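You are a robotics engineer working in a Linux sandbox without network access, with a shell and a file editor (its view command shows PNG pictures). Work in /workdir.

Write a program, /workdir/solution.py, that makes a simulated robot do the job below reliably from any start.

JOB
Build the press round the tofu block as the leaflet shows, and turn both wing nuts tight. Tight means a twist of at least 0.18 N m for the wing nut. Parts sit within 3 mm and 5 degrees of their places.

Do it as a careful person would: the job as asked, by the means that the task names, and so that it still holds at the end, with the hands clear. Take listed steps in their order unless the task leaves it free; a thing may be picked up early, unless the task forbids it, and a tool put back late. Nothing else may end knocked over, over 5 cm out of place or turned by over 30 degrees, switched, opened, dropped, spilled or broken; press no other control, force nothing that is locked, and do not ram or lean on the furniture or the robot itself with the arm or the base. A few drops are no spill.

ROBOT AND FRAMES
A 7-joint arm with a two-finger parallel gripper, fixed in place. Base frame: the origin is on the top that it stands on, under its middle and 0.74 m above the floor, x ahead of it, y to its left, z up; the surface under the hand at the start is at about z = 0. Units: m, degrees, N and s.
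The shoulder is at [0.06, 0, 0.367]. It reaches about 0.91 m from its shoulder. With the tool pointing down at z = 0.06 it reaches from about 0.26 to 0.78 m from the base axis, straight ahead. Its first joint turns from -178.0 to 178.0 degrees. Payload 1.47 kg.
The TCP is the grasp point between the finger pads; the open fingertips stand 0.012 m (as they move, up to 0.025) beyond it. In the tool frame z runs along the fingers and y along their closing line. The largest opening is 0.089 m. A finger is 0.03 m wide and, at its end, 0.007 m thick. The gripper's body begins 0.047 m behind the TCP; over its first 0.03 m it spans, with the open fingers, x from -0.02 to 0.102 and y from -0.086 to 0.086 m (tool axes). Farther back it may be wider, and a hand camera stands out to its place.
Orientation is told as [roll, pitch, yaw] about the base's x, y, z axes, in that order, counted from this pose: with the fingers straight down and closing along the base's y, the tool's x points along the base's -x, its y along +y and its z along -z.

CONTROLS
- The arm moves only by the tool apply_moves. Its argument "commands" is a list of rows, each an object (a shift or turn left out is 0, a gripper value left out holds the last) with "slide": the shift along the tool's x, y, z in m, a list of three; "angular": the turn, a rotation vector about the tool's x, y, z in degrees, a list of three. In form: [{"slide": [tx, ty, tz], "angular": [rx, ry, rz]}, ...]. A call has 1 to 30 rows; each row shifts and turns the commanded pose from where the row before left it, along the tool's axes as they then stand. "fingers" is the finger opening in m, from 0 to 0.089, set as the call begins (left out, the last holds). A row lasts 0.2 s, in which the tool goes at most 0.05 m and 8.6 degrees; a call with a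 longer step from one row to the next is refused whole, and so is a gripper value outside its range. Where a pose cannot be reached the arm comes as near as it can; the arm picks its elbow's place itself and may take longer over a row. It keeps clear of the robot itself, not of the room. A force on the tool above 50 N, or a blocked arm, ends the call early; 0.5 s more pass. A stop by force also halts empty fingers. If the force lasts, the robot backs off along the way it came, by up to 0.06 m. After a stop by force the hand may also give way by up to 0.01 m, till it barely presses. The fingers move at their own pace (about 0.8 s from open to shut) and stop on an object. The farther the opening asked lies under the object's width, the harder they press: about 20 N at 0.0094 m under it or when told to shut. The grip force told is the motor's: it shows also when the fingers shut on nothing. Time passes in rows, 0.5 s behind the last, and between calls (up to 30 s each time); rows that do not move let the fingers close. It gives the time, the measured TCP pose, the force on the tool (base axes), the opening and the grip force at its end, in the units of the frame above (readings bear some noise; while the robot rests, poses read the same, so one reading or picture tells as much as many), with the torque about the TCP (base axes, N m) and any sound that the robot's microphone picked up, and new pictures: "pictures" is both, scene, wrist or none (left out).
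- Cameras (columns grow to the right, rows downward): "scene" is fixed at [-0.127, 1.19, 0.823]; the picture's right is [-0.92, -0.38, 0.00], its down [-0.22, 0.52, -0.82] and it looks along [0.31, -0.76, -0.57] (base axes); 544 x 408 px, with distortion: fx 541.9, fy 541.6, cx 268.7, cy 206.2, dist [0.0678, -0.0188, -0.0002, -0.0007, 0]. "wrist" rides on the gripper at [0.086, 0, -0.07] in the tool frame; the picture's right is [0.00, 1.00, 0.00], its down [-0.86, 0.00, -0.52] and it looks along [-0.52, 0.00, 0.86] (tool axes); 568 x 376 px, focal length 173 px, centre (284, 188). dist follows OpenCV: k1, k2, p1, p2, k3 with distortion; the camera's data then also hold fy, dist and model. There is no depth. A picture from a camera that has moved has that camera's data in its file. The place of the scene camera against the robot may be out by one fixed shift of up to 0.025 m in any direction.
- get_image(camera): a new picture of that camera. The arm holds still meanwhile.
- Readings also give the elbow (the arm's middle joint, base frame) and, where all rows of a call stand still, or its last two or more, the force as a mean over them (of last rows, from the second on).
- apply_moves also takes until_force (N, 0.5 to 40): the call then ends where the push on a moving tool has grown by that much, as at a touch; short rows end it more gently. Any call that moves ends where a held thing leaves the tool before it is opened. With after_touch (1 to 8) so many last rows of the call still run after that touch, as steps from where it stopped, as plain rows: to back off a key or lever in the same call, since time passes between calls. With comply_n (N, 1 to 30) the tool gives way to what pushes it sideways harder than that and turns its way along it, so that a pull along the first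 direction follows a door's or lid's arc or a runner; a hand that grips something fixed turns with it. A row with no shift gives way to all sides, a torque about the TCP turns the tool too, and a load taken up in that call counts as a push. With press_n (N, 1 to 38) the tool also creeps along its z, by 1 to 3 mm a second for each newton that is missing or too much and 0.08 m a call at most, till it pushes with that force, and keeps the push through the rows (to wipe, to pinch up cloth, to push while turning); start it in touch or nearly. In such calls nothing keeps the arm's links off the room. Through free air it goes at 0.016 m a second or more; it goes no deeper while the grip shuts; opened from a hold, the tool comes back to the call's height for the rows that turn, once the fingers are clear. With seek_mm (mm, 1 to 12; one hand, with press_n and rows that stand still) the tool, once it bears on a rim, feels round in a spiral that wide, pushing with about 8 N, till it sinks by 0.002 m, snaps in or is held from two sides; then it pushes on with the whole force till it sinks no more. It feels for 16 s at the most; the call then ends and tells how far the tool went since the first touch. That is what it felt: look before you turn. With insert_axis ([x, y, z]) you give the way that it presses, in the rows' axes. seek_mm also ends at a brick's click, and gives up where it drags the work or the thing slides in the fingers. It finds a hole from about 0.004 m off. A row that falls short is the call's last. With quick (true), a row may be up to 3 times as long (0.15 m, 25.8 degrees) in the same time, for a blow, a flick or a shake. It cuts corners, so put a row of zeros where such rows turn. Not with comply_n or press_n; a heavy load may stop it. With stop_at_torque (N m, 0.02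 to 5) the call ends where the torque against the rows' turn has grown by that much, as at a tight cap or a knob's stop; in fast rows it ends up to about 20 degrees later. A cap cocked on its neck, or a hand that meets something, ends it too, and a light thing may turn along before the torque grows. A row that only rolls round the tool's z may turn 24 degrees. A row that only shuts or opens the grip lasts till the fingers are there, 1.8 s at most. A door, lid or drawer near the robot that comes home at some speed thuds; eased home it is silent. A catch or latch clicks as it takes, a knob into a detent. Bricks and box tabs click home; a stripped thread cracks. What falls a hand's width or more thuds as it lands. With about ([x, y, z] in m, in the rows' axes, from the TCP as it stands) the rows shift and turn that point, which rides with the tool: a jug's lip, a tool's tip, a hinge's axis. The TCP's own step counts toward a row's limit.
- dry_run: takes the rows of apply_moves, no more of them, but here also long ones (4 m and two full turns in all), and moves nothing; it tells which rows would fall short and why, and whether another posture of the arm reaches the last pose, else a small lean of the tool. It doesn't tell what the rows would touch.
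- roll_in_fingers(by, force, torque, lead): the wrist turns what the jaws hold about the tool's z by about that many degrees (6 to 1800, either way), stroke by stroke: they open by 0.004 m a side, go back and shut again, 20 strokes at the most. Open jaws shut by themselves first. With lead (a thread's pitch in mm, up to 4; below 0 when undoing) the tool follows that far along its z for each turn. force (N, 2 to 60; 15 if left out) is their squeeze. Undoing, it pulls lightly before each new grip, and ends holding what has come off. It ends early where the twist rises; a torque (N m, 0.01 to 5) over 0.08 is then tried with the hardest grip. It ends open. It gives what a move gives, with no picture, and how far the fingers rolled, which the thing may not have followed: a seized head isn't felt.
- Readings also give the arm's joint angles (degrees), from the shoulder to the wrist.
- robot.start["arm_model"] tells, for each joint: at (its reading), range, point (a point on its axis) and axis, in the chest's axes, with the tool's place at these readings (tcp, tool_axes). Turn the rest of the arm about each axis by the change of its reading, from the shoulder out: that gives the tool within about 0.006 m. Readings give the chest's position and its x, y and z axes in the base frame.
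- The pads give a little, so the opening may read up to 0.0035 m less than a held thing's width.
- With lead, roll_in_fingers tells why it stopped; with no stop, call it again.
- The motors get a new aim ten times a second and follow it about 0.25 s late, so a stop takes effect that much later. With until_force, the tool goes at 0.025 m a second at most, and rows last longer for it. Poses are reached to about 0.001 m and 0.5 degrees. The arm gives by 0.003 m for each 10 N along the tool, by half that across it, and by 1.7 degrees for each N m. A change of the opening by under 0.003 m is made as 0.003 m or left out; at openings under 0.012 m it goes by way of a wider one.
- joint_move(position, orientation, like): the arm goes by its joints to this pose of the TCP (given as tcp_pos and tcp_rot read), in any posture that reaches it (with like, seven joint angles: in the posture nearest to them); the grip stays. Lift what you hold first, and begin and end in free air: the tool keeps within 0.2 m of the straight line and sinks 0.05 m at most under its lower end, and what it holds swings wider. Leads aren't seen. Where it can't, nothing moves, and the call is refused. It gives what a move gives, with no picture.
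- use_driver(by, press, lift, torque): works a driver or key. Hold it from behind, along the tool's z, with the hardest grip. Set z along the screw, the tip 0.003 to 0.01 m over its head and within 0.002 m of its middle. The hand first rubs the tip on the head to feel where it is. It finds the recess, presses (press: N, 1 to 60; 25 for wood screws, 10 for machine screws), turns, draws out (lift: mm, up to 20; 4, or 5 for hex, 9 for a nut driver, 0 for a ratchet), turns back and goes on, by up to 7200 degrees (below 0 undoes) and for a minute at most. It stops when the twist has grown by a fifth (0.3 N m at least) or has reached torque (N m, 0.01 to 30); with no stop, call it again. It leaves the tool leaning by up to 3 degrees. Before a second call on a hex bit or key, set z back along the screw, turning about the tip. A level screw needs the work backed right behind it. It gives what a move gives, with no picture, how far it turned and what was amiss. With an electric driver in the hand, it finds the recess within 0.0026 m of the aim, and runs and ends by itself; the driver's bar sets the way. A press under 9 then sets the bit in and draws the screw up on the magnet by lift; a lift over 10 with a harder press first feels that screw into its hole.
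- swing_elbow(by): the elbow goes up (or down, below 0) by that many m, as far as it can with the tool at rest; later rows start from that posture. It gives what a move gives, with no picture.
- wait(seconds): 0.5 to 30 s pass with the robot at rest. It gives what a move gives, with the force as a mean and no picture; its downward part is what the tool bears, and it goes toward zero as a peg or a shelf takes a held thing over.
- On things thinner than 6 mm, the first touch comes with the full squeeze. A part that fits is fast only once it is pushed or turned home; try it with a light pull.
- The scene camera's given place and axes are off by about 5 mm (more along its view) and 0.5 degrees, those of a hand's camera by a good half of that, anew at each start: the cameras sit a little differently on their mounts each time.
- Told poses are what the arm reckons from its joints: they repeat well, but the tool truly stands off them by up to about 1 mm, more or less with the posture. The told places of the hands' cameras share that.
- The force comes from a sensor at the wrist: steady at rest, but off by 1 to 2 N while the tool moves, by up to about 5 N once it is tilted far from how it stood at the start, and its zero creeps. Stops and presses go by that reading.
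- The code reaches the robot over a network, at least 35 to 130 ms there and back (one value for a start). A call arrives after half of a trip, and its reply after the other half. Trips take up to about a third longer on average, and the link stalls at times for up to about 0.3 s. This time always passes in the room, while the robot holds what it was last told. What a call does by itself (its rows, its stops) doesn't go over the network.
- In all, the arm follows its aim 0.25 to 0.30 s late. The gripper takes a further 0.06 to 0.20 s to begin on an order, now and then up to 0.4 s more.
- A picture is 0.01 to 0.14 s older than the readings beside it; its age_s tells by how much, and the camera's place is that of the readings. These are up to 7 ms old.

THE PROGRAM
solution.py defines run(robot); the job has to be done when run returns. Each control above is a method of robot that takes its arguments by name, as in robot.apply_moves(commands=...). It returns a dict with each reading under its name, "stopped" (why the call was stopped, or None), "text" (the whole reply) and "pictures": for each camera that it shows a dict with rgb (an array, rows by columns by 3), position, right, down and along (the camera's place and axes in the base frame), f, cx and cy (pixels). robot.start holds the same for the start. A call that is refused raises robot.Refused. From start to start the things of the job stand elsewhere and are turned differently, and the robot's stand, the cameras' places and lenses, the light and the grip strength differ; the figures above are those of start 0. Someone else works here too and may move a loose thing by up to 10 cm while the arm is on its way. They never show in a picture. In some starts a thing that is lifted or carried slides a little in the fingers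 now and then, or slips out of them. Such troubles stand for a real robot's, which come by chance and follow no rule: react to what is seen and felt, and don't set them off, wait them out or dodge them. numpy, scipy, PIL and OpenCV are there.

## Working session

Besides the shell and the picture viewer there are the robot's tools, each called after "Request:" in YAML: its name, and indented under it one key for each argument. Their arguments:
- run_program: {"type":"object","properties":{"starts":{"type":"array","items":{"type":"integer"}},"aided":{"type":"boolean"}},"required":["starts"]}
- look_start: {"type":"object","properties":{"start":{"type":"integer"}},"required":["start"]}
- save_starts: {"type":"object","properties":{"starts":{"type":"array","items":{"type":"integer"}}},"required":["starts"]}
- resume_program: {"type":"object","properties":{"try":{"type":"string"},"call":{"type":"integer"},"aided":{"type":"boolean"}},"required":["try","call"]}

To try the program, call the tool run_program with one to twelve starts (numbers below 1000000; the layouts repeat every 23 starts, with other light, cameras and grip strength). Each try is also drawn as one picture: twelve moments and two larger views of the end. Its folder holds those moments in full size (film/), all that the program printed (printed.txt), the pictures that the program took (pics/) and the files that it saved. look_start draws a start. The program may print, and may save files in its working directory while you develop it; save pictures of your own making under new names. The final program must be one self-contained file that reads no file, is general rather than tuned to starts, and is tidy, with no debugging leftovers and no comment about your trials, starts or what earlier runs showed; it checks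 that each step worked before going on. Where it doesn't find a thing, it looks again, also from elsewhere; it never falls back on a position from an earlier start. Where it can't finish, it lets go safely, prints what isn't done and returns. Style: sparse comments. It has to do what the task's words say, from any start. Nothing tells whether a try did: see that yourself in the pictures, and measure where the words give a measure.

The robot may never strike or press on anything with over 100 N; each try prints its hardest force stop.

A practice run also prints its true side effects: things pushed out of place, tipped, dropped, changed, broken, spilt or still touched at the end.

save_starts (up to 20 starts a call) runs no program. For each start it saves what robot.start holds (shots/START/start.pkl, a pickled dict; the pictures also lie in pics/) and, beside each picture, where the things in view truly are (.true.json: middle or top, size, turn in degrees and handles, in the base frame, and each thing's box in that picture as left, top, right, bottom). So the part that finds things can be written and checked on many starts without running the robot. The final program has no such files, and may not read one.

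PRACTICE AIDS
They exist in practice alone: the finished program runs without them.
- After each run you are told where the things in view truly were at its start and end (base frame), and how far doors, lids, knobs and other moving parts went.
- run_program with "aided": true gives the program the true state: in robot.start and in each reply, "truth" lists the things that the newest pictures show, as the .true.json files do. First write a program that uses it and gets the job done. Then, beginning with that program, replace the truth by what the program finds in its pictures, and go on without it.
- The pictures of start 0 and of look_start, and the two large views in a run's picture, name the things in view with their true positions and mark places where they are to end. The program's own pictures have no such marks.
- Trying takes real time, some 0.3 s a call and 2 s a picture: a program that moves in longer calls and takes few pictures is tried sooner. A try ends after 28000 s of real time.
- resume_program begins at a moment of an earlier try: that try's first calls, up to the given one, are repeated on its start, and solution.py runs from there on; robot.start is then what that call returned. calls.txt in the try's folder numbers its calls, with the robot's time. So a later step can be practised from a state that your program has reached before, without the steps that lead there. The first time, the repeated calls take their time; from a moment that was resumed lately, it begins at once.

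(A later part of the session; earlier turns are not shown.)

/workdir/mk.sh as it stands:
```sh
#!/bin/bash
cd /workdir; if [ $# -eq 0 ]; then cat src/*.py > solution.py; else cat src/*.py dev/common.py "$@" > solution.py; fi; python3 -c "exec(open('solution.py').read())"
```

```bash
cd /workdir; cat src/f_plan.py src/g_eyes.py
```

```text
# ---------------------------------------------------------------- choosing grasps

CRUISE = 0.21
LEVEL = 30  # the tilt up to which a part counts as upright
RIGHTS_ITSELF = {NUT: 32, COLLAR: 40, TOFU: 48, BAR: 52, LID: 56}  # the tilt from which a part falls upright
STOP = 12  # the cost of putting a part down and taking it anew
WRIST_SKIN = unit(np.vstack([box(1, 1, 1), np.eye(3), -np.eye(3)])) * 0.065


def overhead(tool, z=CRUISE):
    """The pose at the travelling height from which the tool comes down to a pose."""
    return Pose(around_shoulder(heading(tool.p - SHOULDER), min(reach_of(tool.p), 0.66), max(z, tool.p[2])), tool.R)


class Room:
    """The things on the bench as upright blocks, to keep the hand clear of them."""

    def __init__(self, bench, but=None):
        self.bench, self.blocks = bench, []
        self.slopes = [thing for thing in bench.fixtures if thing.kind is LEAFLET]
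        for kind, pose in bench.things(but):
            for piece in [] if kind is LEAFLET else [kind.corners] if kind is NUT else kind.pieces:
                middle, size, yaw = cv2.minAreaRect(np.float32(pose(piece)[:, :2]))
                top = Pose([*middle, pose(piece)[:, 2].max()], turn(Z, yaw))
                self.blocks.append((top.inv(), np.array([*size, 0]) / 2))

    def gap(self, points, enough=0.015):
        """The least distance of the points from any thing, up to enough."""
        low, high = points.min(0), points.max(0)
        for frame, half in self.blocks:
            if np.linalg.norm(frame((low + high) / 2)[:2]) < np.linalg.norm((high - low)[:2]) / 2 + half.sum() + enough:
                local = frame(points[points[:, 2] < enough - frame.p[2]])
                local[:, :2] = np.abs(local[:, :2])
                enough = np.linalg.norm(np.maximum(local - half, 0), axis=1).min(initial=enough)
        return min([enough] + [kind.distance(pose.inv()(points)).min() - 5 * MM for kind, pose in self.slopes])

    def cost(self, tool, *openings):
        """How awkward a pose of the hand is; infinite where it can't be taken."""
        joints, strain = posture(tool)
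        if strain >= 1 or reach_of(tool.p - 0.33 * tool.z) > max(0.52, reach_of(tool.p) + 0.13):
            return np.inf
        wrist = WRIST_SKIN - WRIST[0] * Z - WRIST[1] * turn(Z, -joints[6])[:, 0]
        points = tool(np.vstack([finger_skin(round(opening / MM)) for opening in openings] + [HOUSING, wrist]))
        low = points[points[:, 2] < 0.012]
        gap = self.gap(points)
        if gap < 1.5 * MM or np.any(low[:, 2] < self.bench.floor(low) - 0.5 * MM):
            return np.inf
        return 2 * strain ** 6 + (4 * MM / gap) ** 1.5


class Grasp:
    """A pose of the tool on a part, in the part's frame. A direct one is fit for bringing the part to its seat."""

    def __init__(self, tool, width, play, cost, direct):
        self.tool, self.width, self.opening = tool, width * MM, (width + play) * MM
        self.cost, self.direct = cost, direct


def pinch(point, camera_side, width, depth, pitch=0, lean=0):
    """The tool with its fingertips depth mm beyond a point, at an opening of width mm."""
    R = pointing_down(point, camera_side).R @ turn(X, lean) @ turn(Y, pitch)
    return Pose(point - R[:, 2] * (fingertip(width * MM) - depth * MM), R)


@functools.cache
def upright_grasps(kind):
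    def family(width, play, depths, pitches=(0,), shifts=(0,), sides=(0, 180), extra=0.0):
        for side, depth, pitch, shift in itertools.product(sides, depths, pitches, shifts):
            cost = extra + (pitch / 25) ** 2 + abs(shift) / 25 + (depths[0] - depth) / 8
            point = kind.high * Z + turn(Z, side) @ X * shift * MM
            direct = kind is not NUT or pitch == shift == 0
            yield Grasp(pinch(point, side, width, depth, pitch), width, play, cost, direct)

    def leaning(half, depth, leans):
        """One pad meets the block's top edge, the tip of the other one its far face."""
        for side, pitch, lean, sign in itertools.product((0, 180), (0, -10, 10), leans, SIGNS):
            cos, sin = np.cos(np.radians(lean)), np.sin(np.radians(lean))
            width, middle = 2 * half * cos + depth * sin, (kind.high - depth / 2 * MM) * Z
            tool = pinch(middle, side, width, depth / 2 * cos - half * sin, pitch, sign * lean)
            yield Grasp(tool, width, 8, lean / 5 + (pitch / 20) ** 2, True)

    if kind is TOFU:
        return [*family(55, 12, (28,), (0, -10, 10, -20, 20, 30), (0, -10, 10)), *leaning(27.6, 28, (0, 4, 15, 19, 22))]
    if kind is LONG_SIDE:
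        return [*family(10, 12, (14,), (0, -12, 12), (0, -15, 15))]
    if kind is SHORT_SIDE:
        return [*family(10, 10, (10,), (-20, 20, -26, 26), (0, -4, 4, -8, 8))]
    if kind is LID:
        return [*family(26, 14, (18, 13), (0, -15, 15, -30, 30)),
                *family(56, 14, (18, 13), (0, -15, 15, -30, 30), sides=(90, 270), extra=0.5)]
    if kind is BAR:
        return [*family(30, 14, (13, 10), (0, -10, 10), (0, -15, 15, -30, 30))]
    if kind is COLLAR:
        return [*family(24, 12, (10,), shifts=(0, -7, 7), sides=range(0, 360, 15)),
                *family(24, 12, (8,), (-10, 10), sides=range(0, 360, 15), extra=0.5)]
    return [*family(42, 12, (18, 13, 9), (0, -15, 15), (0, -8, 8), sides=(90, 270))]


def closing_lines(kind, pose):
    if kind in (NUT, COLLAR):
        start = heading(pose.z if LEVEL < pose.tilt < 180 - LEVEL else pose.x)
        return [turn(Z, start + yaw) @ Y for yaw in range(0, 360, 15)]
    return [sign * axis for axis in pose.R.T for sign in SIGNS if abs(axis[2]) < 0.75]


def rate_pinch(points, flat_faces):
    """How two pads meet a part whose surface points are given in mm from the middle of the fingertips.

    Returns a cost for meeting it askew, at a slope or barely, the middle of the grip and its width."""
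    def between_pads(margin):
        return points[(np.abs(points[:, 0]) < 15 + margin) & (points[:, 2] < max(margin, -1))]

    within = between_pads(-2)
    if len(within) < 10 or np.ptp(within[:, 1]) > 78 or points[np.abs(points[:, 0]) < 35, 2].min() < -62:
        return np.inf, 0, 0
    near, far = (within[y > y.max() - 0.7][:, ::2] for y in (within[:, 1], -within[:, 1]))
    width = np.ptp(within[:, 1])
    skew = np.degrees(np.arctan2(np.linalg.norm(near.mean(0) - far.mean(0)), width))
    slope = np.ptp(between_pads(2)[:, 1]) - width
    barely = 8 / min(len(near), len(far)) if flat_faces else np.abs([near[:, 0].mean(), far[:, 0].mean()]).max() / 12
    return (skew / 15) ** 2 + (slope / 1.5) ** 2 + barely ** 4, within[:, 1].max() - width / 2, width


def lying_grasps(kind, pose, floor):
    """Grasps on a part however it lies."""
    surface, small = pose(kind.surface), kind in (NUT, COLLAR)
    shifts = np.arange(-20, 21, 4) * MM if small else np.linspace(-0.6, 0.6, 9) * kind.radius
    pitches = (0, -15, 15, -30, 30) if small else range(-60, 61, 15)
    for line, shift in itertools.product(closing_lines(kind, pose), shifts):
        up = unit(Z - line * line[2])
        frame = Pose(pose.p, np.stack([np.cross(line, up), line, up], 1)) @ Pose(shift * X)
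        column = frame.inv()(surface)
        column = column[np.abs(column[:, 0]) < 15 * MM]
        if not len(column) or np.ptp(column[:, 1]) > 0.095:
            continue
        low, high = column.min(0), column.max(0)
        level = max(low[2], high[2] - {COLLAR: 18, TOFU: 28, BAR: 22}.get(kind, 45) * MM)
        for pitch in pitches:
            tips = frame @ pointing_down(Z * (level + 15 * MM * np.sin(np.radians(abs(pitch)))), 0)
            tips = tips @ Pose(R=turn(Y, pitch))
            corners = tips(box(15, (low[1] / MM - 12, low[1] / MM, high[1] / MM, high[1] / MM + 12), (0,)))
            tips = tips.shifted(up * max(0, (floor(corners) - corners[:, 2]).max()) / up[2])
            cost, middle, width = rate_pinch(tips.inv()(surface) / MM, not small)
            if cost < 8:
                tool = pose.inv() @ tips @ Pose([0, middle * MM, -fingertip(width * MM)])
                yield Grasp(tool, width, 10, cost + abs(shift) / 0.05 + (pitch / (9 if small else 60)) ** 2, False)


def ways_down(kind, grasp):
    """How a part held so can be put down to advantage: what that costs, which of its directions is up when it is
    let go, and which is up once it has come to rest."""
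    stances = [(0, Z)] + [(0, -Z)] * (kind in REVERSIBLE) + [(STOP, X), (STOP, -X)] * (kind in (LONG_SIDE, SHORT_SIDE))
    hand = grasp.tool(np.vstack([finger_skin(round(grasp.width / MM)), HOUSING]))
    for cost, up in stances:
        slant = angle_between(up, -grasp.tool.z)
        tipped = [(tilt, turn(np.cross(grasp.tool.z, up), tilt) @ up)
                  for tilt in range(0, RIGHTS_ITSELF.get(kind, 0) + 1, 4) if 0 <= slant - tilt < 75]
        clear = [(cost + tilt / 10 + ((slant - tilt) / 60) ** 4, tip, up) for tilt, tip in tipped
                 if (hand @ tip).min() > (kind.corners @ tip).min() - 2 * MM]
        yield from sorted(clear, key=first)[:5]


class Planner:
    """Finds how to take a part so that it gets to one of its seats, if need be by way of a stop on the bench."""

    def __init__(self, bench, thing):
        self.bench, self.kind, self.room = bench, thing.kind, Room(bench, thing)
        self.best_seat = functools.cache(self._best_seat)

    def _best_seat(self, grasp):
        """The cost and the pose of the easiest free seat for a part held so."""
        turns = range(0, 360, 15 if self.kind in (COLLAR, NUT) else 180)
        stroke = [Pose(R=turn(Z, yaw)) @ grasp.tool for yaw in ((0, -90, -180) if self.kind is NUT else (0,))]
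        poses = [seat @ Pose(R=turn(Z, yaw)) for seat in self.bench.free_seats(self.kind) for yaw in turns]
        costs = [max(self.room.cost(self.bench.base.pose @ pose @ tool, grasp.opening) for tool in stroke)
                 for pose in poses]
        return min(costs), poses[np.argmin(costs)]

    def spots(self):
        """Level, empty places on and between the boards, at an easy reach."""
        corners = np.vstack([pose(kind.corners) for kind, pose in self.bench.boards + [self.bench.base]])
        area = cv2.convexHull(np.float32(corners[:, :2]))
        scored = []
        for spot in level_grid(self.bench.base.pose.p, 0, 0.025, 24).reshape(-1, 3):
            levels = self.bench.floor(spot + box(33, 33, (0,)))
            if cv2.pointPolygonTest(area, spot[:2], False) > 0 and levels.min() == levels.max() < 0.02:
                gap = self.room.gap(spot[None], 0.15)
                scored += [(gap - abs(reach_of(spot) - 0.36) / 2, Pose(spot + levels[0] * Z))] * int(gap > 0.035)
        return [pose.p for _, pose in itertools.islice(apart(scored, 0.06), 3 if self.kind.radius < 0.03 else 8)]

    def fits_there(self, pose):
        points = pose(self.kind.surface[::3])
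        return np.ptp(self.bench.floor(points)) == 0 and self.room.gap(points) > 0.012

    def best_grasp(self, pose, bias=lambda tool: 0, best=np.inf):
        """The cost and the grasp that is best for the part at a pose."""
        def onward(grasp):
            seated = self.best_seat(grasp)[0] if grasp.direct else np.inf
            if seated < STOP:
                return seated
            return STOP + min((cost for cost, _, _ in ways_down(self.kind, grasp)), default=3 * STOP)

        chosen, upright = None, upright_grasps(self.kind) if pose.tilt < 2 * LEVEL else []
        for least, choice in (0, upright), (STOP, lying_grasps(self.kind, pose, self.bench.floor)):
            for cost, grasp in sorted(((g.cost + bias(pose @ g.tool), g) for g in choice), key=first) if least < best else ():
                if cost + least >= best:
                    break
                cost += 0 if grasp.direct else onward(grasp)
                if cost < best:
                    cost += self.room.cost(pose @ grasp.tool, grasp.width, grasp.opening)
                if cost < best and grasp.direct:
                    cost += onward(grasp)
                if cost < best:
                    best, chosen = cost, grasp
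        return best, chosen

    def stop(self, grasp, pose):
        """How to put down a part that is held at a pose, and how it will then rest."""
        ways = sorted(ways_down(self.kind, grasp), key=first)
        for choice in [way for way in ways if way[0] < STOP], [way for way in ways if way[0] >= STOP], [(0, pose.R[2], pose.R[2])]:
            options = []
            for spot, yaw, (cost, *ups) in itertools.product(self.spots, range(0, 360, 15), choice):
                put = turn(Z, yaw) @ swing(ups[0], Z)
                put, rest = (self.kind.resting(Pose(spot, R), spot[2]) for R in (put, swing(put @ ups[1], Z) @ put))
                if self.fits_there(rest):
                    cost += self.room.cost(put.shifted(2 * MM * Z) @ grasp.tool, grasp.opening)
                    options.append((cost, put, right_way_up(self.kind, rest)))
            best, chosen = np.inf, None
            for cost, put, rest in sorted(options, key=first)[:20]:
                cost += self.room.cost(overhead(put @ grasp.tool), grasp.opening)
                onward, next_grasp = self.best_grasp(rest, best=best - cost) if cost < best else (0, None)
                if next_grasp:
                    best, chosen = cost + onward, (put, rest)
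            if chosen:
                return chosen
        raise Failed(f"there is no place to put the {self.kind.name} down")


# ---------------------------------------------------------------- getting about and looking

LOW, HIGH = 0.1, 0.185  # travelling heights: over the loose parts, and over the studs too


class Scout:
    """Moves the hand through free air, and keeps the model of the bench up to date from its camera."""

    def __init__(self, robot):
        self.robot, self.arm, self.mount, self.bench = robot, Arm(robot), Pose(), None

    def room(self):
        return Room(self.bench or Bench(Pose(-X)))

    def look(self):
        picture = self.robot.get_image(camera="wrist")["pictures"]["wrist"]
        u, _, v = np.linalg.svd(np.stack([picture[axis] for axis in ("right", "down", "along")], 1))
        return View(picture, Pose(picture["position"], u @ v) @ self.mount, self.arm.pose, self.arm.opening)

    def outline(self):
        """Points all over the hand, in the tool's frame."""
        return np.vstack([finger_skin(round(self.arm.opening / MM)), HOUSING])[::3]

    def aloft(self, tool, level=HIGH):
        return overhead(tool, level - (self.outline() @ tool.R[2]).min())

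    def rise(self, level=HIGH):
        arm = self.arm
        for sidestep in 0, 0, 4 * MM:
            top = self.aloft(arm.aim, level)
            if arm.aim.p[2] > top.p[2] - 5 * MM:
                return
            start = arm.aim.shifted(sidestep * unit((top.p - SHOULDER) * [1, 1, 0]))
            clear = start.at_height(max(start.p[2], top.p[2] - (level - LOW)))
            if arm.follow(steps(start, clear, 0.02) + steps(clear, self.aloft(start, level), 0.02)):
                return
        raise Failed(f"the hand can't be lifted ({arm.stopped})")

    def risk(self, route):
        """How near a way by the joints takes the hand to things, or how far astray; 0 where it is safe."""
        room, outline = self.room(), self.outline()
        tools = [tool_at(q) for a, b in zip(route, route[1:]) for q in np.linspace(a, b, int(np.abs(b - a).max() / 2) + 6)]
        ends = tools[0], tools[-1]
        tight = max(0.015 - room.gap(tool(outline)) for tool in tools[1:-1]) - max(0.015 - room.gap(tool(outline)) for tool in ends)
        wide = max(min(tool.p[2] - 0.33, reach_of(tool.p) - 0.5) for tool in tools)
        low = min(tool.p[2] for tool in ends) - 0.015 - min(tool.p[2] for tool in tools)
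        tipped = max(tool.z[2] for tool in tools) - max(tool.z[2] for tool in ends) - 0.4
        return 10 * max(tight, 0) + max(wide, 0) + max(low, 0) + max(tipped, 0)

    def travel(self, goal, *then, inertia=0.3, level=HIGH):
        """Goes to a pose over the top of everything, in a posture that also suits the poses that come next."""
        arm, above = self.arm, self.aloft(goal, level)
        self.rise(level)
        stations = [above, goal, *then]
        path = [above] + [tool for a, b in zip(stations, stations[1:]) for tool in steps(a, b, 0.06, 50)]
        joints = posture_for(path, arm.joints, inertia)
        safe = not self.risk([arm.joints, joints])
        if level < HIGH and not (safe and self.room().gap(above(self.outline())) > 8 * MM):
            return self.travel(goal, *then, inertia=inertia)
        arrived = safe and arm.swing_to(joints)
        for rank in range(3):
            arrived = arrived or all(map(arm.swing_to, sorted(joint_routes(arm.joints, joints), key=self.risk)[rank][1:]))
        if not arrived:
            raise Failed("the arm finds no way there")
        if goal.distance(above) > MM:
            arm.move(goal, 0.025)

    def look_at(self, spot, side, height=0.25):
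        """A view from above a spot, with the camera turned by about side degrees from outward."""
        room, azimuth = self.room(), np.clip(heading(spot - SHOULDER), -125, 90)
        options = []
        for radius, yaw in itertools.product(np.arange(0.22, 0.67, 0.04), side + np.arange(-60, 61, 30)):
            camera = around_shoulder(azimuth, radius, height)
            tool = pointing_down(camera - turn(Z, azimuth + yaw) @ X * 0.05, azimuth + yaw)
            options.append((room.cost(tool, WIDE_OPEN) + abs(radius - reach_of(spot)) * 20 + abs(yaw - side) / 90, tool))
        self.travel(min(options, key=first)[1])
        return self.look()

    def sweep(self, side):
        """Views of the whole table, from an arc round the robot."""
        self.rise()
        self.arm.grip(WIDE_OPEN)
        azimuths, views = range(90, -121, -35), []
        for azimuth in azimuths if heading(self.arm.aim.p - SHOULDER) > -15 else azimuths[::-1]:
            self.travel(pointing_down(around_shoulder(azimuth, 0.36, 0.32), azimuth + side) @ Pose(R=turn(Y, 12)))
            views.append(self.look())
        return views

    def study_base(self, guess):
        """Looks at the base from several sides, which also tells how the camera sits on its mount."""
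        azimuth, views = heading(guess.p - SHOULDER), []
        across = azimuth + (heading(guess.y) - azimuth + 90) % 180 - 90
        for side in sorted([azimuth - 100, azimuth + 100], key=lambda s: -abs(s - across)) + [across]:
            self.travel(pointing_down(guess.p + 0.19 * Z, side))
            views.append(self.look())
        base, _, score = calibrate(guess, views)
        if score > 0.4:
            self.arm.move(self.arm.aim.at_height(0.19).shifted(base.p - guess.p), fingers=0.04)
            self.arm.move(self.arm.aim.at_height(0.11), 0.02)
            base, self.mount, _ = calibrate(base, views + [self.look()])
            self.bench = Bench(base)

    def survey(self):
        views = []
        for side in 70, -70:
            views += self.sweep(side)
            for _, guess in itertools.islice(apart([s for view in views for s in base_sightings(view)], 0.05), 2):
                self.study_base(guess)
                if self.bench:
                    for view in views:
                        view.camera = view.camera @ self.mount
                    return self.survey_boards(views)
        raise Failed("the base of the press wasn't found")

    def survey_boards(self, views):
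        self.bench.find_surroundings(views)
        self.rise()
        self.arm.grip(WIDE_OPEN)
        for kind, pose in self.bench.boards:
            aside = 0.07 * unit(np.cross(Z, pose.p - SHOULDER))
            views += [self.look_at(pose.p + sign * aside, sign * 70) for sign in SIGNS]
            if kind is RACK:
                self.bench.read_rack(pose, views)
        self.bench.take_stock(views)

    def locate_base(self, view, hidden_by=()):
        bench, others = self.bench, [*self.bench.seated, *hidden_by]
        pose, score = fit(BASE, bench.base.pose.at_height(0), [view], others, FLAT, (4, 3, 2, 2))
        if score < SURE:
            views = [self.look_at(bench.base.pose.p, side, 0.28) for side in (-80, 80)]
            guesses = [apart([s for view in views for s in base_sightings(view)], 0.01, 5),
                       apart(sightings(BASE, BASE.rests, views, bench.base.pose.p, 0.12), 0.01, 5)]
            pose, score = max((fit(BASE, guess, views, (), FLAT, (12, 9, 6, 4, 3, 2, 2))
                               for some in guesses for _, guess in itertools.islice(some, 15)), key=lambda r: r[1])
            if score < SURE:
                raise Failed("the base isn't where it was")
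        bench.move_base(pose)
        return score

    def recognise(self, thing, views):
        """Brings a loose part's pose up to date."""
        kind, bench, others = thing.kind, self.bench, self.bench.things(thing)
        found = [bench.settle(kind, thing.pose, views, others)]
        if kind is NUT:
            found += bench.candidates(kind, kind.rests, views, bench.on_floor(thing.pose.p[None]), 0.02, thing)
        if max(found, key=first)[0] < 0.5:
            found += bench.rummage(kind, views, thing.pose.p, 0.02, thing)
        score, pose = max(found, key=first)
        if score < SURE or fit(kind, pose, views[-1:], others, reaches=(2, 2))[1] < 0.8 * SURE:
            raise Lost(f"the {kind.name} isn't where it was")
        thing.pose = nearest_twin(kind, pose, thing.pose)
        return score

    def look_round(self, spot):
        """Checks the loose parts near a spot, and looks there for those that are missing."""
        bench, views = self.bench, [self.look_at(spot, side) for side in (-80, 80)]
        for thing in [thing for thing in bench.loose if np.linalg.norm((thing.pose.p - spot)[:2]) < 0.15]:
            score, pose = bench.settle(*thing, views, bench.things(thing))
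            if score > 0.4:
                thing.pose = pose
            else:
                bench.loose.remove(thing)
        for kind in filter(bench.missing, SEATS):
            found = bench.rummage(kind, views, spot, 0.16)[:bench.missing(kind)]
            bench.loose += [Thing(kind, pose) for score, pose in found if score > 0.4]

    def find(self, kind):
        """The loose parts of a kind. Those that are missing are searched for all over the table."""
        bench = self.bench
        for _, place in [bench.base] + bench.boards:
            if bench.missing(kind):
                self.look_round(place.p)
        for side in -70, 70, 0:
            if bench.missing(kind):
                bench.take_stock(self.sweep(side) + [self.look_at(pose.p, side) for _, pose in bench.boards])
            if any(thing.kind is kind for thing in bench.loose):
                return [thing for thing in bench.loose if thing.kind is kind]
        raise Failed(f"the {kind.name} wasn't found")
```

```bash
cd /workdir; cat src/h_build.py; cat dev/trace.py
```

```text
# ---------------------------------------------------------------- building

ENTRY = {TOFU: 8, LONG_SIDE: 8, SHORT_SIDE: 54, LID: 18, BAR: 36, COLLAR: 20, NUT: 8}  # mm over the seat
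HOME = {LONG_SIDE: 3.5, SHORT_SIDE: 13}
TOFU_SQUEEZE = 3.6  # N
THREAD_PITCH = 1.25 * MM
THREAD_START, WING_GRIP = 149.7 * MM, 4.2 * MM
TIGHT = 0.3  # N m, with a margin over the 0.18 asked for


class Builder(Scout):
    def __init__(self, robot):
        super().__init__(robot)
        self.held = self.grasp = self.in_hand = None
        self.bad_grasps, self.as_planned = [], True

    def room(self):
        return Room(self.bench, self.held) if self.held else super().room()

    def outline(self):
        load = [self.in_hand(self.held.kind.surface[::5])] if self.held else []
        return np.vstack([super().outline(), *load])

    def distrust(self, tool):
        return 4 * sum(bad.angle(tool) < 8 and bad.distance(tool) < 0.01 for bad in self.bad_grasps)

    def approach(self, thing, planner):
        """Brings the open fingers over a part, looking at it from two heights. Returns the grasp."""
        arm, views, last = self.arm, [], None

        def bias(tool):
            return self.distrust(tool) + (last.angle(tool) / 20 + last.distance(tool) / 0.03 if last else 0)

        for _ in range(7):
            grasp = planner.best_grasp(thing.pose, bias)[1]
            if grasp is None:
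                raise Lost(f"the {thing.kind.name} can't be gripped where it lies")
            tool = thing.pose @ grasp.tool
            if views and (tool.angle(last) > 16 or tool.distance(last) > 0.012):
                views = []
            if len(views) == 2:
                return grasp
            tips = tool(finger_skin(round(grasp.opening / MM)))[:, 2].min()
            level_with_top, last = tool.shifted(way_out(tool) * (thing.top - tips)), tool
            if views:
                arm.move(level_with_top.shifted(0.012 * Z), 5 * MM, until_force=6)
            else:
                self.travel(self.aloft(level_with_top), level_with_top, tool)
                arm.move(level_with_top.shifted(0.06 * Z), 0.02, fingers=grasp.opening)
            views.append(self.look())
            self.recognise(thing, views)
        raise Lost(f"the {thing.kind.name} can't be made out")

    def take(self, thing, grasp):
        arm, kind, tool = self.arm, thing.kind, thing.pose @ grasp.tool
        self.bad_grasps.append(tool)
        height = (arm.aim.p - tool.p) @ way_out(tool)
        arm.move(tool.shifted(way_out(tool) * (height - 6 * MM)), 5 * MM, fingers=grasp.opening)
        tips = tool(finger_skin(round(grasp.width / MM)))
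        if (tips[:, 2] - self.bench.floor(tips)).min() > 1.5 * MM:
            arm.line(tool, 2 * MM, until_force=4)
        elif arm.line(tool.shifted(MM * Z), 2 * MM, until_force=4):
            arm.shift(-7 * MM * Z, 0.7 * MM, until_force=3)
            arm.shift(Z * (fingertip(grasp.width) - fingertip(grasp.opening) - 0.5 * MM))
        if arm.pose.distance(tool) > 3 * MM:
            raise Failed(f"the fingers met something on their way down to the {kind.name}")

        if kind is TOFU:
            self.squeeze_gently(grasp.width)
        else:
            arm.grip(grasp.width - 0.014)
        if arm.opening > grasp.width + 5 * MM:
            arm.grip(grasp.opening)
            raise Failed(f"the fingers didn't shut on the {kind.name}")
        self.held, self.in_hand = thing, arm.pose.inv() @ thing.pose
        self.grasp, self.as_planned = grasp, kind is TOFU or arm.opening > grasp.width - 5 * MM
        if not arm.shift(0.016 * Z, 4 * MM, until_force=15) and arm.force[2] < -10:
            self.release()
            raise Failed(f"the {kind.name} doesn't come up")
        self.inspect_grip(self.look())
        self.bad_grasps.pop()

    def squeeze_gently(self, width):
        for step in range(5):
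            self.arm.rest(5, fingers=width + (1.8 - 3.1 * step) * MM)
            squeeze = self.arm.squeeze
            self.arm.rest(2)
            if step > 1 and (squeeze + self.arm.squeeze) / 2 > TOFU_SQUEEZE:
                break

    def holding(self):
        return bool(self.held) and self.arm.squeeze > 1 and self.arm.opening > 2 * MM

    def inspect_grip(self, view):
        """Finds how the held part sits between the pads."""
        thing, tool = self.held, self.arm.pose
        if not self.holding():
            raise Lost(f"the {thing.kind.name} isn't in the fingers")
        thing.pose, score = tool @ self.in_hand, 0
        if thing.kind is not TOFU:
            thing.pose, score = fit_in_hand(*thing, view)
        self.in_hand = tool.inv() @ thing.pose
        return score

    def present_grasp(self):
        width, direct = self.arm.opening, self.grasp.direct and self.as_planned
        return Grasp(self.in_hand.inv(), width / MM, (self.grasp.opening - width) / MM, 0, direct)

    def release(self):
        self.held.pose, self.held = self.arm.pose @ self.in_hand, None
        self.arm.grip(self.grasp.opening)

    def withdraw(self):
        self.arm.shift(0.035 * way_out(self.arm.aim), 0.01)

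    def let_go(self):
        self.release()
        self.withdraw()

    def put_down(self):
        """Leaves the held part on the bench, so that it can be taken in a better way."""
        arm, thing = self.arm, self.held
        put, rest = Planner(self.bench, thing).stop(self.present_grasp(), arm.pose @ self.in_hand)
        tool = put @ self.in_hand.inv()
        self.travel(tool.shifted(0.04 * Z), tool, level=LOW)
        self.inspect_grip(self.look())
        if thing.kind not in RIGHTS_ITSELF:
            arm.move((put @ self.in_hand.inv()).shifted(0.025 * Z))
        self.lower()
        self.let_go()
        thing.pose = rest

    def lower(self):
        pose = self.arm.pose @ self.in_hand
        drop = pose(self.held.kind.corners)[:, 2].min() - self.bench.floor(pose.p)
        if self.arm.shift((4 * MM - drop) * Z, 3 * MM, until_force=4):
            self.arm.shift(-9 * MM * Z, 0.7 * MM, until_force=2.5)

    def aim_at(self, seat, height):
        """The tool's pose that holds the part at a height over its seat."""
        return (self.bench.base.pose @ seat).shifted(height * Z) @ self.in_hand.inv()

    def sight(self):
        view = self.look()
        self.inspect_grip(view)
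        self.locate_base(view, [self.held])

    def line_up(self, seat):
        """Carries the held part to just over the place where it meets the press."""
        kind, entry = self.held.kind, ENTRY[self.held.kind] * MM
        home = self.aim_at(seat, 0)
        stroke = [home @ Pose(R=turn(Z, angle)) for angle in (90, 180) if kind is NUT]
        above = self.aloft(self.aim_at(seat, entry + 0.03), LOW)
        self.travel(above, home, *stroke, inertia=1.5 if kind is TOFU else 0.1, level=LOW)
        self.sight()
        if self.arm.aim.angle(self.aim_at(seat, 0)) > 25:
            self.travel(self.aloft(self.aim_at(seat, 0)), self.aim_at(seat, 0))
        self.arm.move(self.aim_at(seat, 0).at_height(self.arm.aim.p[2] - 0.01), 0.02)
        self.arm.move(self.aim_at(seat, entry + 7 * MM), 5 * MM, until_force=5)
        self.sight()

    def height_over(self, seat):
        return self.arm.pose.p[2] - self.aim_at(seat, 0).p[2]

    def touch_down(self, seat):
        """Lowers the held part toward its seat till it bears on something."""
        for level, stride in (ENTRY[self.held.kind] - 3, 0.8), (3, 1.5), (-8, 0.8):
            drop = self.height_over(seat) - level * MM
            if drop > 0 and not self.arm.shift(-drop * Z, stride * MM, until_force=3.5):
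                break

    def insert(self, seat):
        """Lowers the held part into its seat, feeling round for the way in where it meets a rim."""
        arm, kind = self.arm, self.held.kind
        arm.move(self.aim_at(seat, max(self.height_over(seat), (ENTRY[kind] + 3) * MM)), 2 * MM)
        for _ in range(5):
            self.touch_down(seat)
            if kind in (TOFU, NUT) or self.height_over(seat) < HOME.get(kind, 8) * MM:
                return
            arm.press_down(6, seek_mm=4)
            if self.height_over(seat) < HOME.get(kind, 8) * MM:
                return
        raise Failed(f"the {kind.name} didn't go in")

    def confirm(self, thing, seat):
        """Checks from the pictures that a part sits in its place."""
        bench, kind, views = self.bench, thing.kind, []
        for side in None, 70, -70:
            views.append(self.look() if side is None else self.look_at(thing.pose.p, side, 0.22))
            if side:
                self.locate_base(views[-1], [thing])
            place = bench.base.pose @ seat
            slack = FLAT if kind is TOFU else (5, 5, 1, 1.5, 1.5, 10)
            start = kind.levelled(thing.pose).at_height(place.p[2]) if kind is TOFU else thing.pose
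            pose, score = fit(kind, start, views, bench.things(thing), slack, (5, 3, 2, 2))
            askew = pose.tilt if kind in (COLLAR, NUT) else pose.angle(place)
            if score > SURE and pose.distance(place) < 2.4 * MM and askew < (2 if kind is TOFU else 4):
                thing.pose = pose
                bench.loose.remove(thing)
                bench.seated.append(thing)
                return score
        thing.pose = pose
        raise Failed(f"the {kind.name} doesn't sit right")

    def start_thread(self, stud):
        """Gives the held nut a quarter turn, and pulls on it to feel that the thread has taken."""
        arm = self.arm
        arm.follow(helix(arm.aim, stud, 90, 10), press_n=3)
        arm.aim = arm.pose
        if arm.shift(3 * MM * Z, 0.3 * MM, until_force=2.5) or not self.holding():
            raise Failed("the wing nut didn't take the thread")

    def screw_down(self, nut):
        """Turns a started nut down its stud in half turns, by the flats of its wings, till it is tight."""
        arm = self.arm
        start = pointing_down(nut.pose.at_height(THREAD_START + WING_GRIP + fingertip(0)).p, heading(arm.pose.x) + 90)
        for _ in range(20):
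            arm.follow(helix(arm.aim, start.p, -((heading(start.x) - heading(arm.aim.x) + 45) % 360 - 45), 20, 0))
            arm.move(start)
            arm.grip(0)
            if arm.opening > 8 * MM:
                start = start.shifted(1.5 * MM * Z)
            elif not arm.follow(helix(start, start.p, 180, 4), stop_at_torque=0.08) and self.tighten():
                nut.pose = Pose(nut.pose.p, turn(Z, heading(arm.pose.x))).at_height(SEATS[NUT][0].p[2])
                return
            else:
                start = (arm.aim @ Pose(R=turn(Z, 180)))
            drag = arm.force
            arm.grip(0.054)
            start = start.shifted((drag - arm.force) * [1, 1, 0] * 0.07 * MM)
        raise Failed("the wing nut doesn't come tight")

    def tighten(self):
        arm = self.arm
        for _ in range(22):
            arm.follow([arm.aim @ Pose(R=turn(Z, 2))])
            twist = arm.torque[2]
            arm.rest(1)
            if min(twist, arm.torque[2]) > TIGHT:
                return True
        return False

    def recover(self, thing):
        """Frees the hand after a mishap, and finds out what has become of the part."""
        if self.holding():
            return self.put_down()
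        spots = [thing.pose.p]
        if self.held:
            self.release()
            spots = [thing.pose.p + 0.04 * unit(spots[0] - thing.pose.p), (spots[0] + thing.pose.p) / 2]
        self.rise()
        self.arm.grip(WIDE_OPEN)
        if thing in self.bench.loose:
            self.bench.loose.remove(thing)
        for spot in spots:
            if self.bench.missing(thing.kind):
                self.look_round(spot)

    def parts_left(self):
        return [kind for kind in SEATS for _ in (self.bench.free_seats(kind) if self.bench else SEATS[kind])]

    def awkwardness(self, thing):
        cost = Planner(self.bench, thing).best_grasp(thing.pose, self.distrust)[0]
        return cost == np.inf, self.bench.floor(thing.pose.p) < 0.02, cost + 5 * thing.pose.distance(self.bench.base.pose)

    def attempt(self, thing):
        """Takes a part to its seat, or else to a place where it can be taken in a better way."""
        planner = Planner(self.bench, thing)
        self.take(thing, self.approach(thing, planner))
        grasp = self.present_grasp()
        cost, seat = planner.best_seat(grasp) if grasp.direct else (np.inf, None)
        if cost == np.inf:
            return self.put_down()
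        self.line_up(seat)
        self.insert(seat)
        if thing.kind is NUT:
            self.start_thread((self.arm.pose @ self.in_hand).p)
        self.release()
        if thing.kind is NUT:
            self.screw_down(thing)
            self.arm.grip(0.054)
        self.withdraw()
        self.confirm(thing, seat)

    def mount_part(self, kind):
        thing = None
        for _ in range(16):
            parts = self.find(kind)
            thing = thing if thing in parts else min(parts, key=self.awkwardness)
            for step in self.attempt, self.recover, self.recover:
                try:
                    step(thing)
                    break
                except Failed as trouble:
                    print(f"Trying again: {trouble}.")
            if thing in self.bench.seated:
                return
            if self.held:
                break
        raise Failed(f"the {kind.name} couldn't be fitted")


def helix(tool, axis, angle, step, pitch=THREAD_PITCH):
    """The way of a tool that turns a right-handed nut down an upright axis."""
    angles = np.linspace(0, angle, int(abs(angle) / step) + 2)[1:]
    return [tool.turned(turn(-Z, a), axis).shifted(-pitch * a / 360 * Z) for a in angles]


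def run(robot):
    builder = Builder(robot)
    try:
        builder.survey()
        while builder.parts_left():
            builder.mount_part(builder.parts_left()[0])
        print("The press is built and both wing nuts are tight.")
    except Failed as trouble:
        print(f"Stopped: {trouble}. Not done: {', '.join(kind.name for kind in builder.parts_left())}.")
        if builder.holding():
            builder.lower()
            builder.let_go()
    with contextlib.suppress(Failed):
        builder.rise()

import time as _t, traceback as _tb
_N0=[0]; _B=[None]; _V=[]; _depth=[0]
def _fmt(a):
    if isinstance(a,Pose): return show(a)
    if isinstance(a,Thing): return f'{getattr(a.kind,"name","?")} {show(a.pose)}'
    if isinstance(a,Kind): return a.name
    if isinstance(a,(float,np.floating)): return f'{a:.4g}'
    if isinstance(a,(int,str,bool,np.ndarray,np.bool_,type(None))): return str(a)
    if isinstance(a,tuple): return '('+', '.join(map(_fmt,a))+')'
    return '.'
_N={'tofu':'tofu block','lid':'press lid','bar':'press bar','collar':'black collar','wing nut':'wing nut','long side':'long mould side','short side':'short mould side','base':'tofu press base'}
_LAST={}
def _tr(th):
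    T=[t for t in _LAST.get('truth') or [] if t['name']==_N.get(th.kind.name)]
    if not T: return ''
    t=min(T,key=lambda t:np.linalg.norm(th.pose.p-t['centre']))
    return f" TRUE d {((th.pose.p-t['centre'])*1000).round(1)} yaw {t['yaw']} tilt {t['tilt']}"
def _wrap(cls,name):
    f=getattr(cls,name)
    def g(self,*a,**k):
        _B[0]=self; ind=' '*_depth[0]; short=name in('recognise','inspect_grip','sight','confirm','locate_base')
        if not short: log(ind+'>',name,*[_fmt(x) for x in a],f'call {_LAST["n"]}')
        if name in('mount_part','insert','screw_down','line_up','take','put_down','tighten','approach','recover','inspect_press'): _S[(_LAST['n'],name)]=_full(self,a)
        _depth[0]+=1
        try: r=f(self,*a,**k)
        except Exception as e: log(ind+'!',name,repr(e)[:200]); raise
        finally: _depth[0]-=1
        if name in('recognise',): log(ind+'=',name,_fmt(r),_fmt(a[0]),_tr(a[0]),f'v{len(_V)-1}')
        if name=='confirm': log(ind+'=',name,_fmt(r),show(self.bench.base.pose.inv()@a[0].pose),_tr(a[0]),f'v{len(_V)-1}')
        if name=='inspect_grip': log(ind+'=',name,_fmt(r),'vs grasp',show(self.grasp.tool@self.in_hand),_tr(self.held),f'v{len(_V)-1}')
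        if name in('sight','locate_base'): log(ind+'=',name,_fmt(r),show(self.bench.base.pose),_tr(self.bench.base))
        if name in('survey_boards','look_round'):
            for t in self.bench.loose: log(ind+'   ',_fmt(t))
        if _V and name in('recognise','inspect_grip','sight','confirm'): _V[-1]['after']=_state(self)
        return r
    setattr(cls,name,g)
_S={}
_KN={id(v):k for k,v in globals().items() if isinstance(v,Solid)}
def _pp(p): return p and (p.p.tolist(),p.R.tolist())
def _full(s,a):
    b=s.bench; L=lambda ts:[(_KN[id(t.kind)],_pp(t.pose)) for t in ts]; g=s.grasp
    return dict(base=_pp(b.base.pose),boards=L(b.boards),fixtures=L(b.fixtures),loose=L(b.loose),seated=L(b.seated),mount=_pp(s.mount),aim=_pp(s.arm.aim),
        held=b.loose.index(s.held) if s.held in b.loose else None,in_hand=_pp(s.in_hand),grasp=g and (_pp(g.tool),float(g.width),float(g.opening),bool(g.direct)),seat=[_pp(x) for x in a if isinstance(x,Pose)])
def _restore(s,d):
    L=lambda ts:[Thing(globals()[k],Pose(*p)) for k,p in ts]; b=s.bench=Bench(Pose(*d['base']))
    b.boards,b.fixtures,b.loose,b.seated=L(d['boards']),L(d['fixtures']),L(d['loose']),L(d['seated']); s.mount=Pose(*d['mount']); s.arm.aim=Pose(*d['aim'])
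    if d['held'] is not None:
        s.held=b.loose[d['held']]; s.in_hand=Pose(*d['in_hand']); t,w,o,n=d['grasp']; s.grasp=Grasp(Pose(*t),w/MM,(o-w)/MM,0,n)
    _B[0]=s
    return [Pose(*p) for p in d['seat']]
def _state(s): return s.bench and [(t.kind.name,t.pose.p,t.pose.R,t is getattr(s,'held',None)) for t in [s.bench.base]+s.bench.loose+s.bench.seated]
for _c in (Scout,)+tuple(Builder.__mro__[:-2]):
    for _n in list(_c.__dict__):
        if callable(_c.__dict__[_n]) and _n not in('__init__','risk','distrust','look','rise','room','outline','aloft','aim_at','check_grip','awkwardness','holding','height_over','release','withdraw','touch_down','parts_left','present_grasp'): _wrap(_c,_n)
_look=Scout.look
def _lk(s):
    v=_look(s); h=getattr(s,'in_hand',None)
    _V.append(dict(png=cv2.imencode('.png',v.rgb)[1],f=v.focal,c=v.middle+0.5,cam=(v.camera.p,v.camera.R),tool=(v.tool.p,v.tool.R),w=v.opening,before=_state(s),in_hand=h and (h.p,h.R),truth=_LAST.get('truth'))); return v
Scout.look=_lk
class _R:
    def __init__(s,r): s.r=r; s.start=r.start; s.Refused=r.Refused; _LAST['n']=_N0[0]
    def __getattr__(s,n):
        def f(**k):
            _LAST['n']+=1
            try: r=getattr(s.r,n)(**k)
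            except s.Refused as e: _LAST['n']-=1; log('   refused',n,e,np.round(k.get('like',0))); raise
            if n=='get_image': _LAST['truth']=r.get('truth')
            if n=='joint_move': log(' '*_depth[0]+'  j',_LAST['n'],'t',r['clock'],(np.array(r['tcp_pos'])*1000).round(),np.round(k['like']),np.round(np.subtract(r['joint angles'],k['like'])),'w',round(r['gripper_width']*1000,1),'g',r['gripper_force'],(r['stopped'] or '')[:60],*[l for l in r['text'].split('\n') if 'heard' in l])
            if n=='apply_moves':
                c=k['commands']; o={a:round(float(b),4) if isinstance(b,float) else b for a,b in k.items() if a not in('commands','insert_axis')}
                extra=[l for l in r['text'].split('\n') if 'sound' in l.lower() or 'heard' in l.lower() or 'note' in l.lower() or 'first touch' in l]
                log(' '*_depth[0]+'  m',_LAST['n'],len(c),(np.sum([x['slide'] for x in c],0)*1000).round(1),o,'t',r['clock'],(np.array(r['tcp_pos'])*1000).round(1),r['tcp_rot'],'w',round(r['gripper_width']*1000,1),'g',r['gripper_force'],'F',r['ft_force'],'T',r['ft_torque'],(r['stopped'] or '')[:60],*[l[-32:] if 'first touch' in l else l for l in extra])
            return r
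        return f
_run=run
def run(robot):
    t=_t.process_time()
    try: _run(_R(robot))
    except Exception: print(_tb.format_exc()[-900:])
    print('cpu',round(_t.process_time()-t),'pics',len(_V),'clock',_B[0].arm.reply['clock'])
    pickle.dump(_V,open('views.pkl','wb')); pickle.dump(_S,open('states.pkl','wb'))
```

```bash
cd /workdir; cat dev/rep.py dev/sm.sh dev/lg.sh dev/rs.py; ./mk.sh dev/trace.py
```

```text
"compact report on runs"
import sys,glob,re
for f in sorted(sum([glob.glob(f'/workdir/runs/{r}_*/log.txt') for r in sys.argv[1:]],[]),key=lambda f:(f[14:17],int(re.search(r'start(\d+)',f)[1]))):
    L=open(f).read().split('\n'); out=[]; n=0; last=''
    for l in L:
        w=l.split()
        if not w: continue
        if w[0] in 'mj' and len(w)>2: n=w[1]
        if l.startswith('> mount_part'): out.append('|'+l[13:15]+n)
        if 'seek_mm' in l: out.append('s' if 'sank' in l else 'S')
        if '> put_down' in l: out.append('p')
        if 'heard' in l or 'thud' in l: out.append(f'(snd {n})')
        if 'left the tool' in l: out.append(f'(left {n})')
        if w[0]=='!' and l.split('(',1)[1]+n!=last: last=l.split('(',1)[1]+n; out.append(f' !{w[1]}@{n} ')
    print(f[14:-8].replace('start',''),''.join(out))
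#!/bin/bash
# summary of a run's log
if [[ $1 == *_* ]]; then f=/workdir/runs/${1/_/_start}/log.txt; else f=$(ls /workdir/runs/$1*/log.txt|head -1); fi
grep -v '^ *[mj] ' $f | grep -v '> travel\|> let_go\|> lower\|> look_at\|= sight\|> line_up\|> take\|> squeeze\|> present' | grep -v '^ \{4,\}[a-z].* rpy'| sed 's/  */ /g; s/\[ /[/g; s/\. / /g; s/\.\]/]/g; s/ \]/]/g' | cut -c1-150
#!/bin/bash
# lg.sh run from to
if [[ $1 == *_* ]]; then f=/workdir/runs/${1/_/_start}/log.txt; else f=$(ls /workdir/runs/$1*/log.txt|head -1); fi
awk -v a=$2 -v b=$3 '{ if ($1=="m"||$1=="j") n=$2; else if (NF>1 && $(NF-1)=="call") n=$NF; if (n>=a && n<=b) print }' $f | sed "s/^ *//; s/  */ /g; s/, /,/g; s/\[ /[/g; s/\. / /g; s/\.\]/]/g; s/ \]/]/g; s/until_force/uf/; s/'//g; s/: the force on the tool changed.*/ F/; s/ t [0-9.]* / /" | cut -c1-${4:-230}
"rs.py run call [experiment.py]: builds solution.py that resumes from a logged state"
import sys,glob,pickle,os
run,call=sys.argv[1],int(sys.argv[2])
S=pickle.load(open(glob.glob(f'/workdir/runs/{run.replace("_","_start")}{"" if "_" in run else "*"}/states.pkl')[0],'rb'))
keys=[k for k in S if k[0]==call]
if not keys: print(list(S)); sys.exit(1)
t=f"\n_D={S[keys[0]]!r}\n_N0[0]={call}\n"
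if len(sys.argv)>3: t+=open(sys.argv[3]).read()+"\ndef _run(robot):\n    b=Builder(robot); exp(b,*_restore(b,_D))\n"
else: t+="Builder.survey=lambda s:_restore(s,_D)\n"
open('/workdir/tmp/rs_.py','w').write(t); os.system('/workdir/mk.sh dev/trace.py tmp/rs_.py'); print(keys)
```

Request:
run_program:
  starts: [1,2,4]
  aided: true

```text
start 1: the program ran to its end; ended at 1293 s after 657 calls; force stops 0; side effects: none; picture: runs/030_start1/film.png
truly, at the start (base frame, m): tofu press base middle [0.339, 0.232, 0.07], turned -92.0 degrees; tofu block middle [0.204, 0.001, 0.028], turned -94.0 degrees; long mould side middle [0.189, 0.511, 0.041], turned -89.0 degrees; short mould side middle [0.339, 0.514, 0.037], turned -89.0 degrees; black collar middle [0.316, 0.069, 0.016], turned 144.0 degrees; long mould side middle [0.264, 0.513, 0.041], turned -89.0 degrees; short mould side middle [0.414, 0.515, 0.037], turned -89.0 degrees; black collar middle [0.438, -0.158, 0.016], turned -163.0 degrees; press lid middle [0.193, -0.144, 0.03], turned -94.0 degrees; press bar middle [0.392, -0.088, 0.018], turned -94.0 degrees; wing nut middle [0.271, -0.008, 0.019], turned -97.0 degrees; wing nut middle [0.33, -0.042, 0.019], turned -44.0 degrees; tofu press leaflet middle [0.599, 0.266, 0.133], turned -90.0 degrees; teal board middle [0.293, -0.081, 0.005], turned -94.0 degrees
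truly, at the end (base frame, m): tofu press base middle [0.337, 0.232, 0.07], turned -91.0 degrees; long mould side middle [0.3, 0.233, 0.051], turned 89.0 degrees; short mould side middle [0.337, 0.284, 0.055], turned 179.0 degrees; black collar middle [0.335, 0.134, 0.126], turned 108.0 degrees; long mould side middle [0.372, 0.232, 0.051], turned 89.0 degrees; short mould side middle [0.335, 0.18, 0.055], turned 0.0 degrees; black collar middle [0.338, 0.33, 0.126], turned -160.0 degrees; press lid middle [0.337, 0.233, 0.084], turned -91.0 degrees; press bar middle [0.336, 0.233, 0.112], turned 89.0 degrees; wing nut middle [0.335, 0.134, 0.143], turned -66.0 degrees; wing nut middle [0.339, 0.33, 0.143], turned 98.0 degrees; teal board middle [0.293, -0.081, 0.005], turned -94.0 degrees; tofu press leaflet middle [0.599, 0.266, 0.133], turned -90.0 degrees; green board middle [0.303, 0.533, 0.011], turned -89.0 degrees
Trying again: the tofu isn't in the fingers.
Trying again: the hand didn't get there (stopped in row 3: the held thing left the tool; the commanded pose is now the measured one).
The press is built and both wing nuts are tight.
cpu 117 pics 103 clock 1293.1

start 2: the program ran to its end; ended at 1473 s after 747 calls; force stops 0; side effects: none; picture: runs/030_start2/film.png
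truly, at the start (base frame, m): tofu press base middle [0.518, 0.019, 0.07], turned -135.0 degrees; tofu block middle [0.264, -0.031, 0.028], turned 27.0 degrees; long mould side middle [0.613, 0.345, 0.041], turned -138.0 degrees; short mould side middle [0.713, 0.233, 0.037], turned -138.0 degrees; black collar middle [0.384, -0.086, 0.016], turned 144.0 degrees; long mould side middle [0.663, 0.289, 0.041], turned -138.0 degrees; short mould side middle [0.763, 0.177, 0.037], turned -138.0 degrees; black collar middle [0.407, -0.252, 0.011], turned 51.0 degrees; press lid middle [0.123, -0.186, 0.03], turned -102.0 degrees; press bar middle [0.327, -0.222, 0.018], turned -137.0 degrees; wing nut middle [0.256, -0.152, 0.019], turned -72.0 degrees; wing nut middle [0.163, -0.3, 0.009], turned -84.0 degrees; tofu press leaflet middle [0.663, -0.182, 0.133], turned -134.0 degrees; teal board middle [0.259, -0.148, 0.005], turned -137.0 degrees
truly, at the end (base frame, m): tofu press base middle [0.518, 0.019, 0.07], turned -135.0 degrees; long mould side middle [0.492, 0.045, 0.051], turned -135.0 degrees; short mould side middle [0.554, 0.056, 0.055], turned 135.0 degrees; black collar middle [0.588, 0.088, 0.126], turned 113.0 degrees; long mould side middle [0.543, -0.006, 0.051], turned -135.0 degrees; short mould side middle [0.481, -0.017, 0.055], turned 135.0 degrees; black collar middle [0.448, -0.049, 0.126], turned 21.0 degrees; press lid middle [0.518, 0.019, 0.084], turned 45.0 degrees; press bar middle [0.518, 0.02, 0.112], turned 45.0 degrees; wing nut middle [0.587, 0.089, 0.143], turned 57.0 degrees; wing nut middle [0.448, -0.05, 0.143], turned 55.0 degrees; tofu press leaflet middle [0.663, -0.182, 0.133], turned -134.0 degrees; teal board middle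 [0.259, -0.148, 0.005], turned -137.0 degrees
Trying again: the long side isn't in the fingers.
Trying again: the hand didn't get there (stopped in row 5: the held thing left the tool; the commanded pose is now the measured one).
Trying again: the hand didn't get there (stopped in row 5: the arm was blocked (arm near the robot's body); the commanded pose is now the measured one).
Trying again: the hand didn't get there (stopped in row 5: the arm was blocked (arm near the robot's body); the commanded pose is now the measured one).
Trying again: the hand didn't get there (stopped in row 5: the arm was blocked (arm near the robot's body); the commanded pose is now the measured one).
Trying again: the hand didn't get there (stopped in row 4: the arm was blocked (arm near the robot's body); the commanded pose is now the measured one).
Trying again: the hand didn't get there (stopped in row 4: the arm was blocked (arm near the robot's body); the commanded pose is now the measured one).
Trying again: the hand didn't get there (stopped in row 5: the arm was blocked (arm near the robot's body); the commanded pose is now the measured one).
Trying again: the hand didn't get there (stopped in row 5: the arm was blocked (arm near the robot's body); the commanded pose is now the measured one).
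Trying again: the fingers met something on their way down to the wing nut.
Trying again: the wing nut isn't in the fingers.
The press is built and both wing nuts are tight.
cpu 186 pics 136 clock 1473.0

start 4: the program ran to its end; ended at 1845 s after 947 calls; force stops 0; side effects: none; picture: runs/030_start4/film.png
truly, at the start (base frame, m): tofu press base middle [0.321, 0.295, 0.07], turned -12.0 degrees; tofu block middle [0.214, 0.067, 0.028], turned -91.0 degrees; long mould side middle [0.194, 0.571, 0.041], turned -89.0 degrees; short mould side middle [0.344, 0.575, 0.037], turned -89.0 degrees; black collar middle [0.292, 0.127, 0.016], turned 63.0 degrees; long mould side middle [0.269, 0.573, 0.041], turned -89.0 degrees; short mould side middle [0.419, 0.576, 0.037], turned -89.0 degrees; black collar middle [0.272, 0.015, 0.016], turned 148.0 degrees; press lid middle [0.211, -0.078, 0.03], turned -91.0 degrees; press bar middle [0.458, -0.088, 0.018], turned 14.0 degrees; wing nut middle [0.481, -0.002, 0.009], turned -97.0 degrees; wing nut middle [0.344, -0.183, 0.009], turned 69.0 degrees; tofu press leaflet middle [0.602, 0.272, 0.133], turned -90.0 degrees; green board middle [0.308, 0.594, 0.011], turned -89.0 degrees; teal board middle [0.307, -0.01, 0.005], turned -91.0 degrees
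truly, at the end (base frame, m): tofu press base middle [0.321, 0.294, 0.07], turned -12.0 degrees; long mould side middle [0.313, 0.259, 0.051], turned -12.0 degrees; short mould side middle [0.372, 0.283, 0.055], turned -103.0 degrees; black collar middle [0.416, 0.274, 0.126], turned 24.0 degrees; long mould side middle [0.328, 0.33, 0.051], turned 167.0 degrees; short mould side middle [0.27, 0.306, 0.055], turned 77.0 degrees; black collar middle [0.226, 0.316, 0.126], turned 100.0 degrees; press lid middle [0.321, 0.295, 0.084], turned -13.0 degrees; press bar middle [0.321, 0.294, 0.112], turned 167.0 degrees; wing nut middle [0.416, 0.273, 0.143], turned 178.0 degrees; wing nut middle [0.225, 0.315, 0.143], turned 36.0 degrees; green board middle [0.308, 0.594, 0.011], turned -89.0 degrees; teal board middle [0.307, -0.009, 0.005], turned -91.0 degrees; tofu press leaflet middle [0.602, 0.272, 0.133], turned -90.0 degrees
Trying again: the fingers met something on their way down to the collar.
Trying again: the wing nut isn't in the fingers.
Trying again: the wing nut can't be made out.
Trying again: the wing nut can't be made out.
Trying again: the wing nut can't be made out.
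Trying again: the wing nut isn't in the fingers.
Trying again: the wing nut can't be made out.
Trying again: the wing nut can't be made out.
Trying again: the wing nut can't be made out.
Trying again: the wing nut can't be made out.
Trying again: the wing nut can't be made out.
Trying again: the wing nut can't be made out.
Trying again: the wing nut can't be made out.
Trying again: the wing nut isn't in the fingers.
The press is built and both wing nuts are tight.
cpu 223 pics 202 clock 1844.6
```

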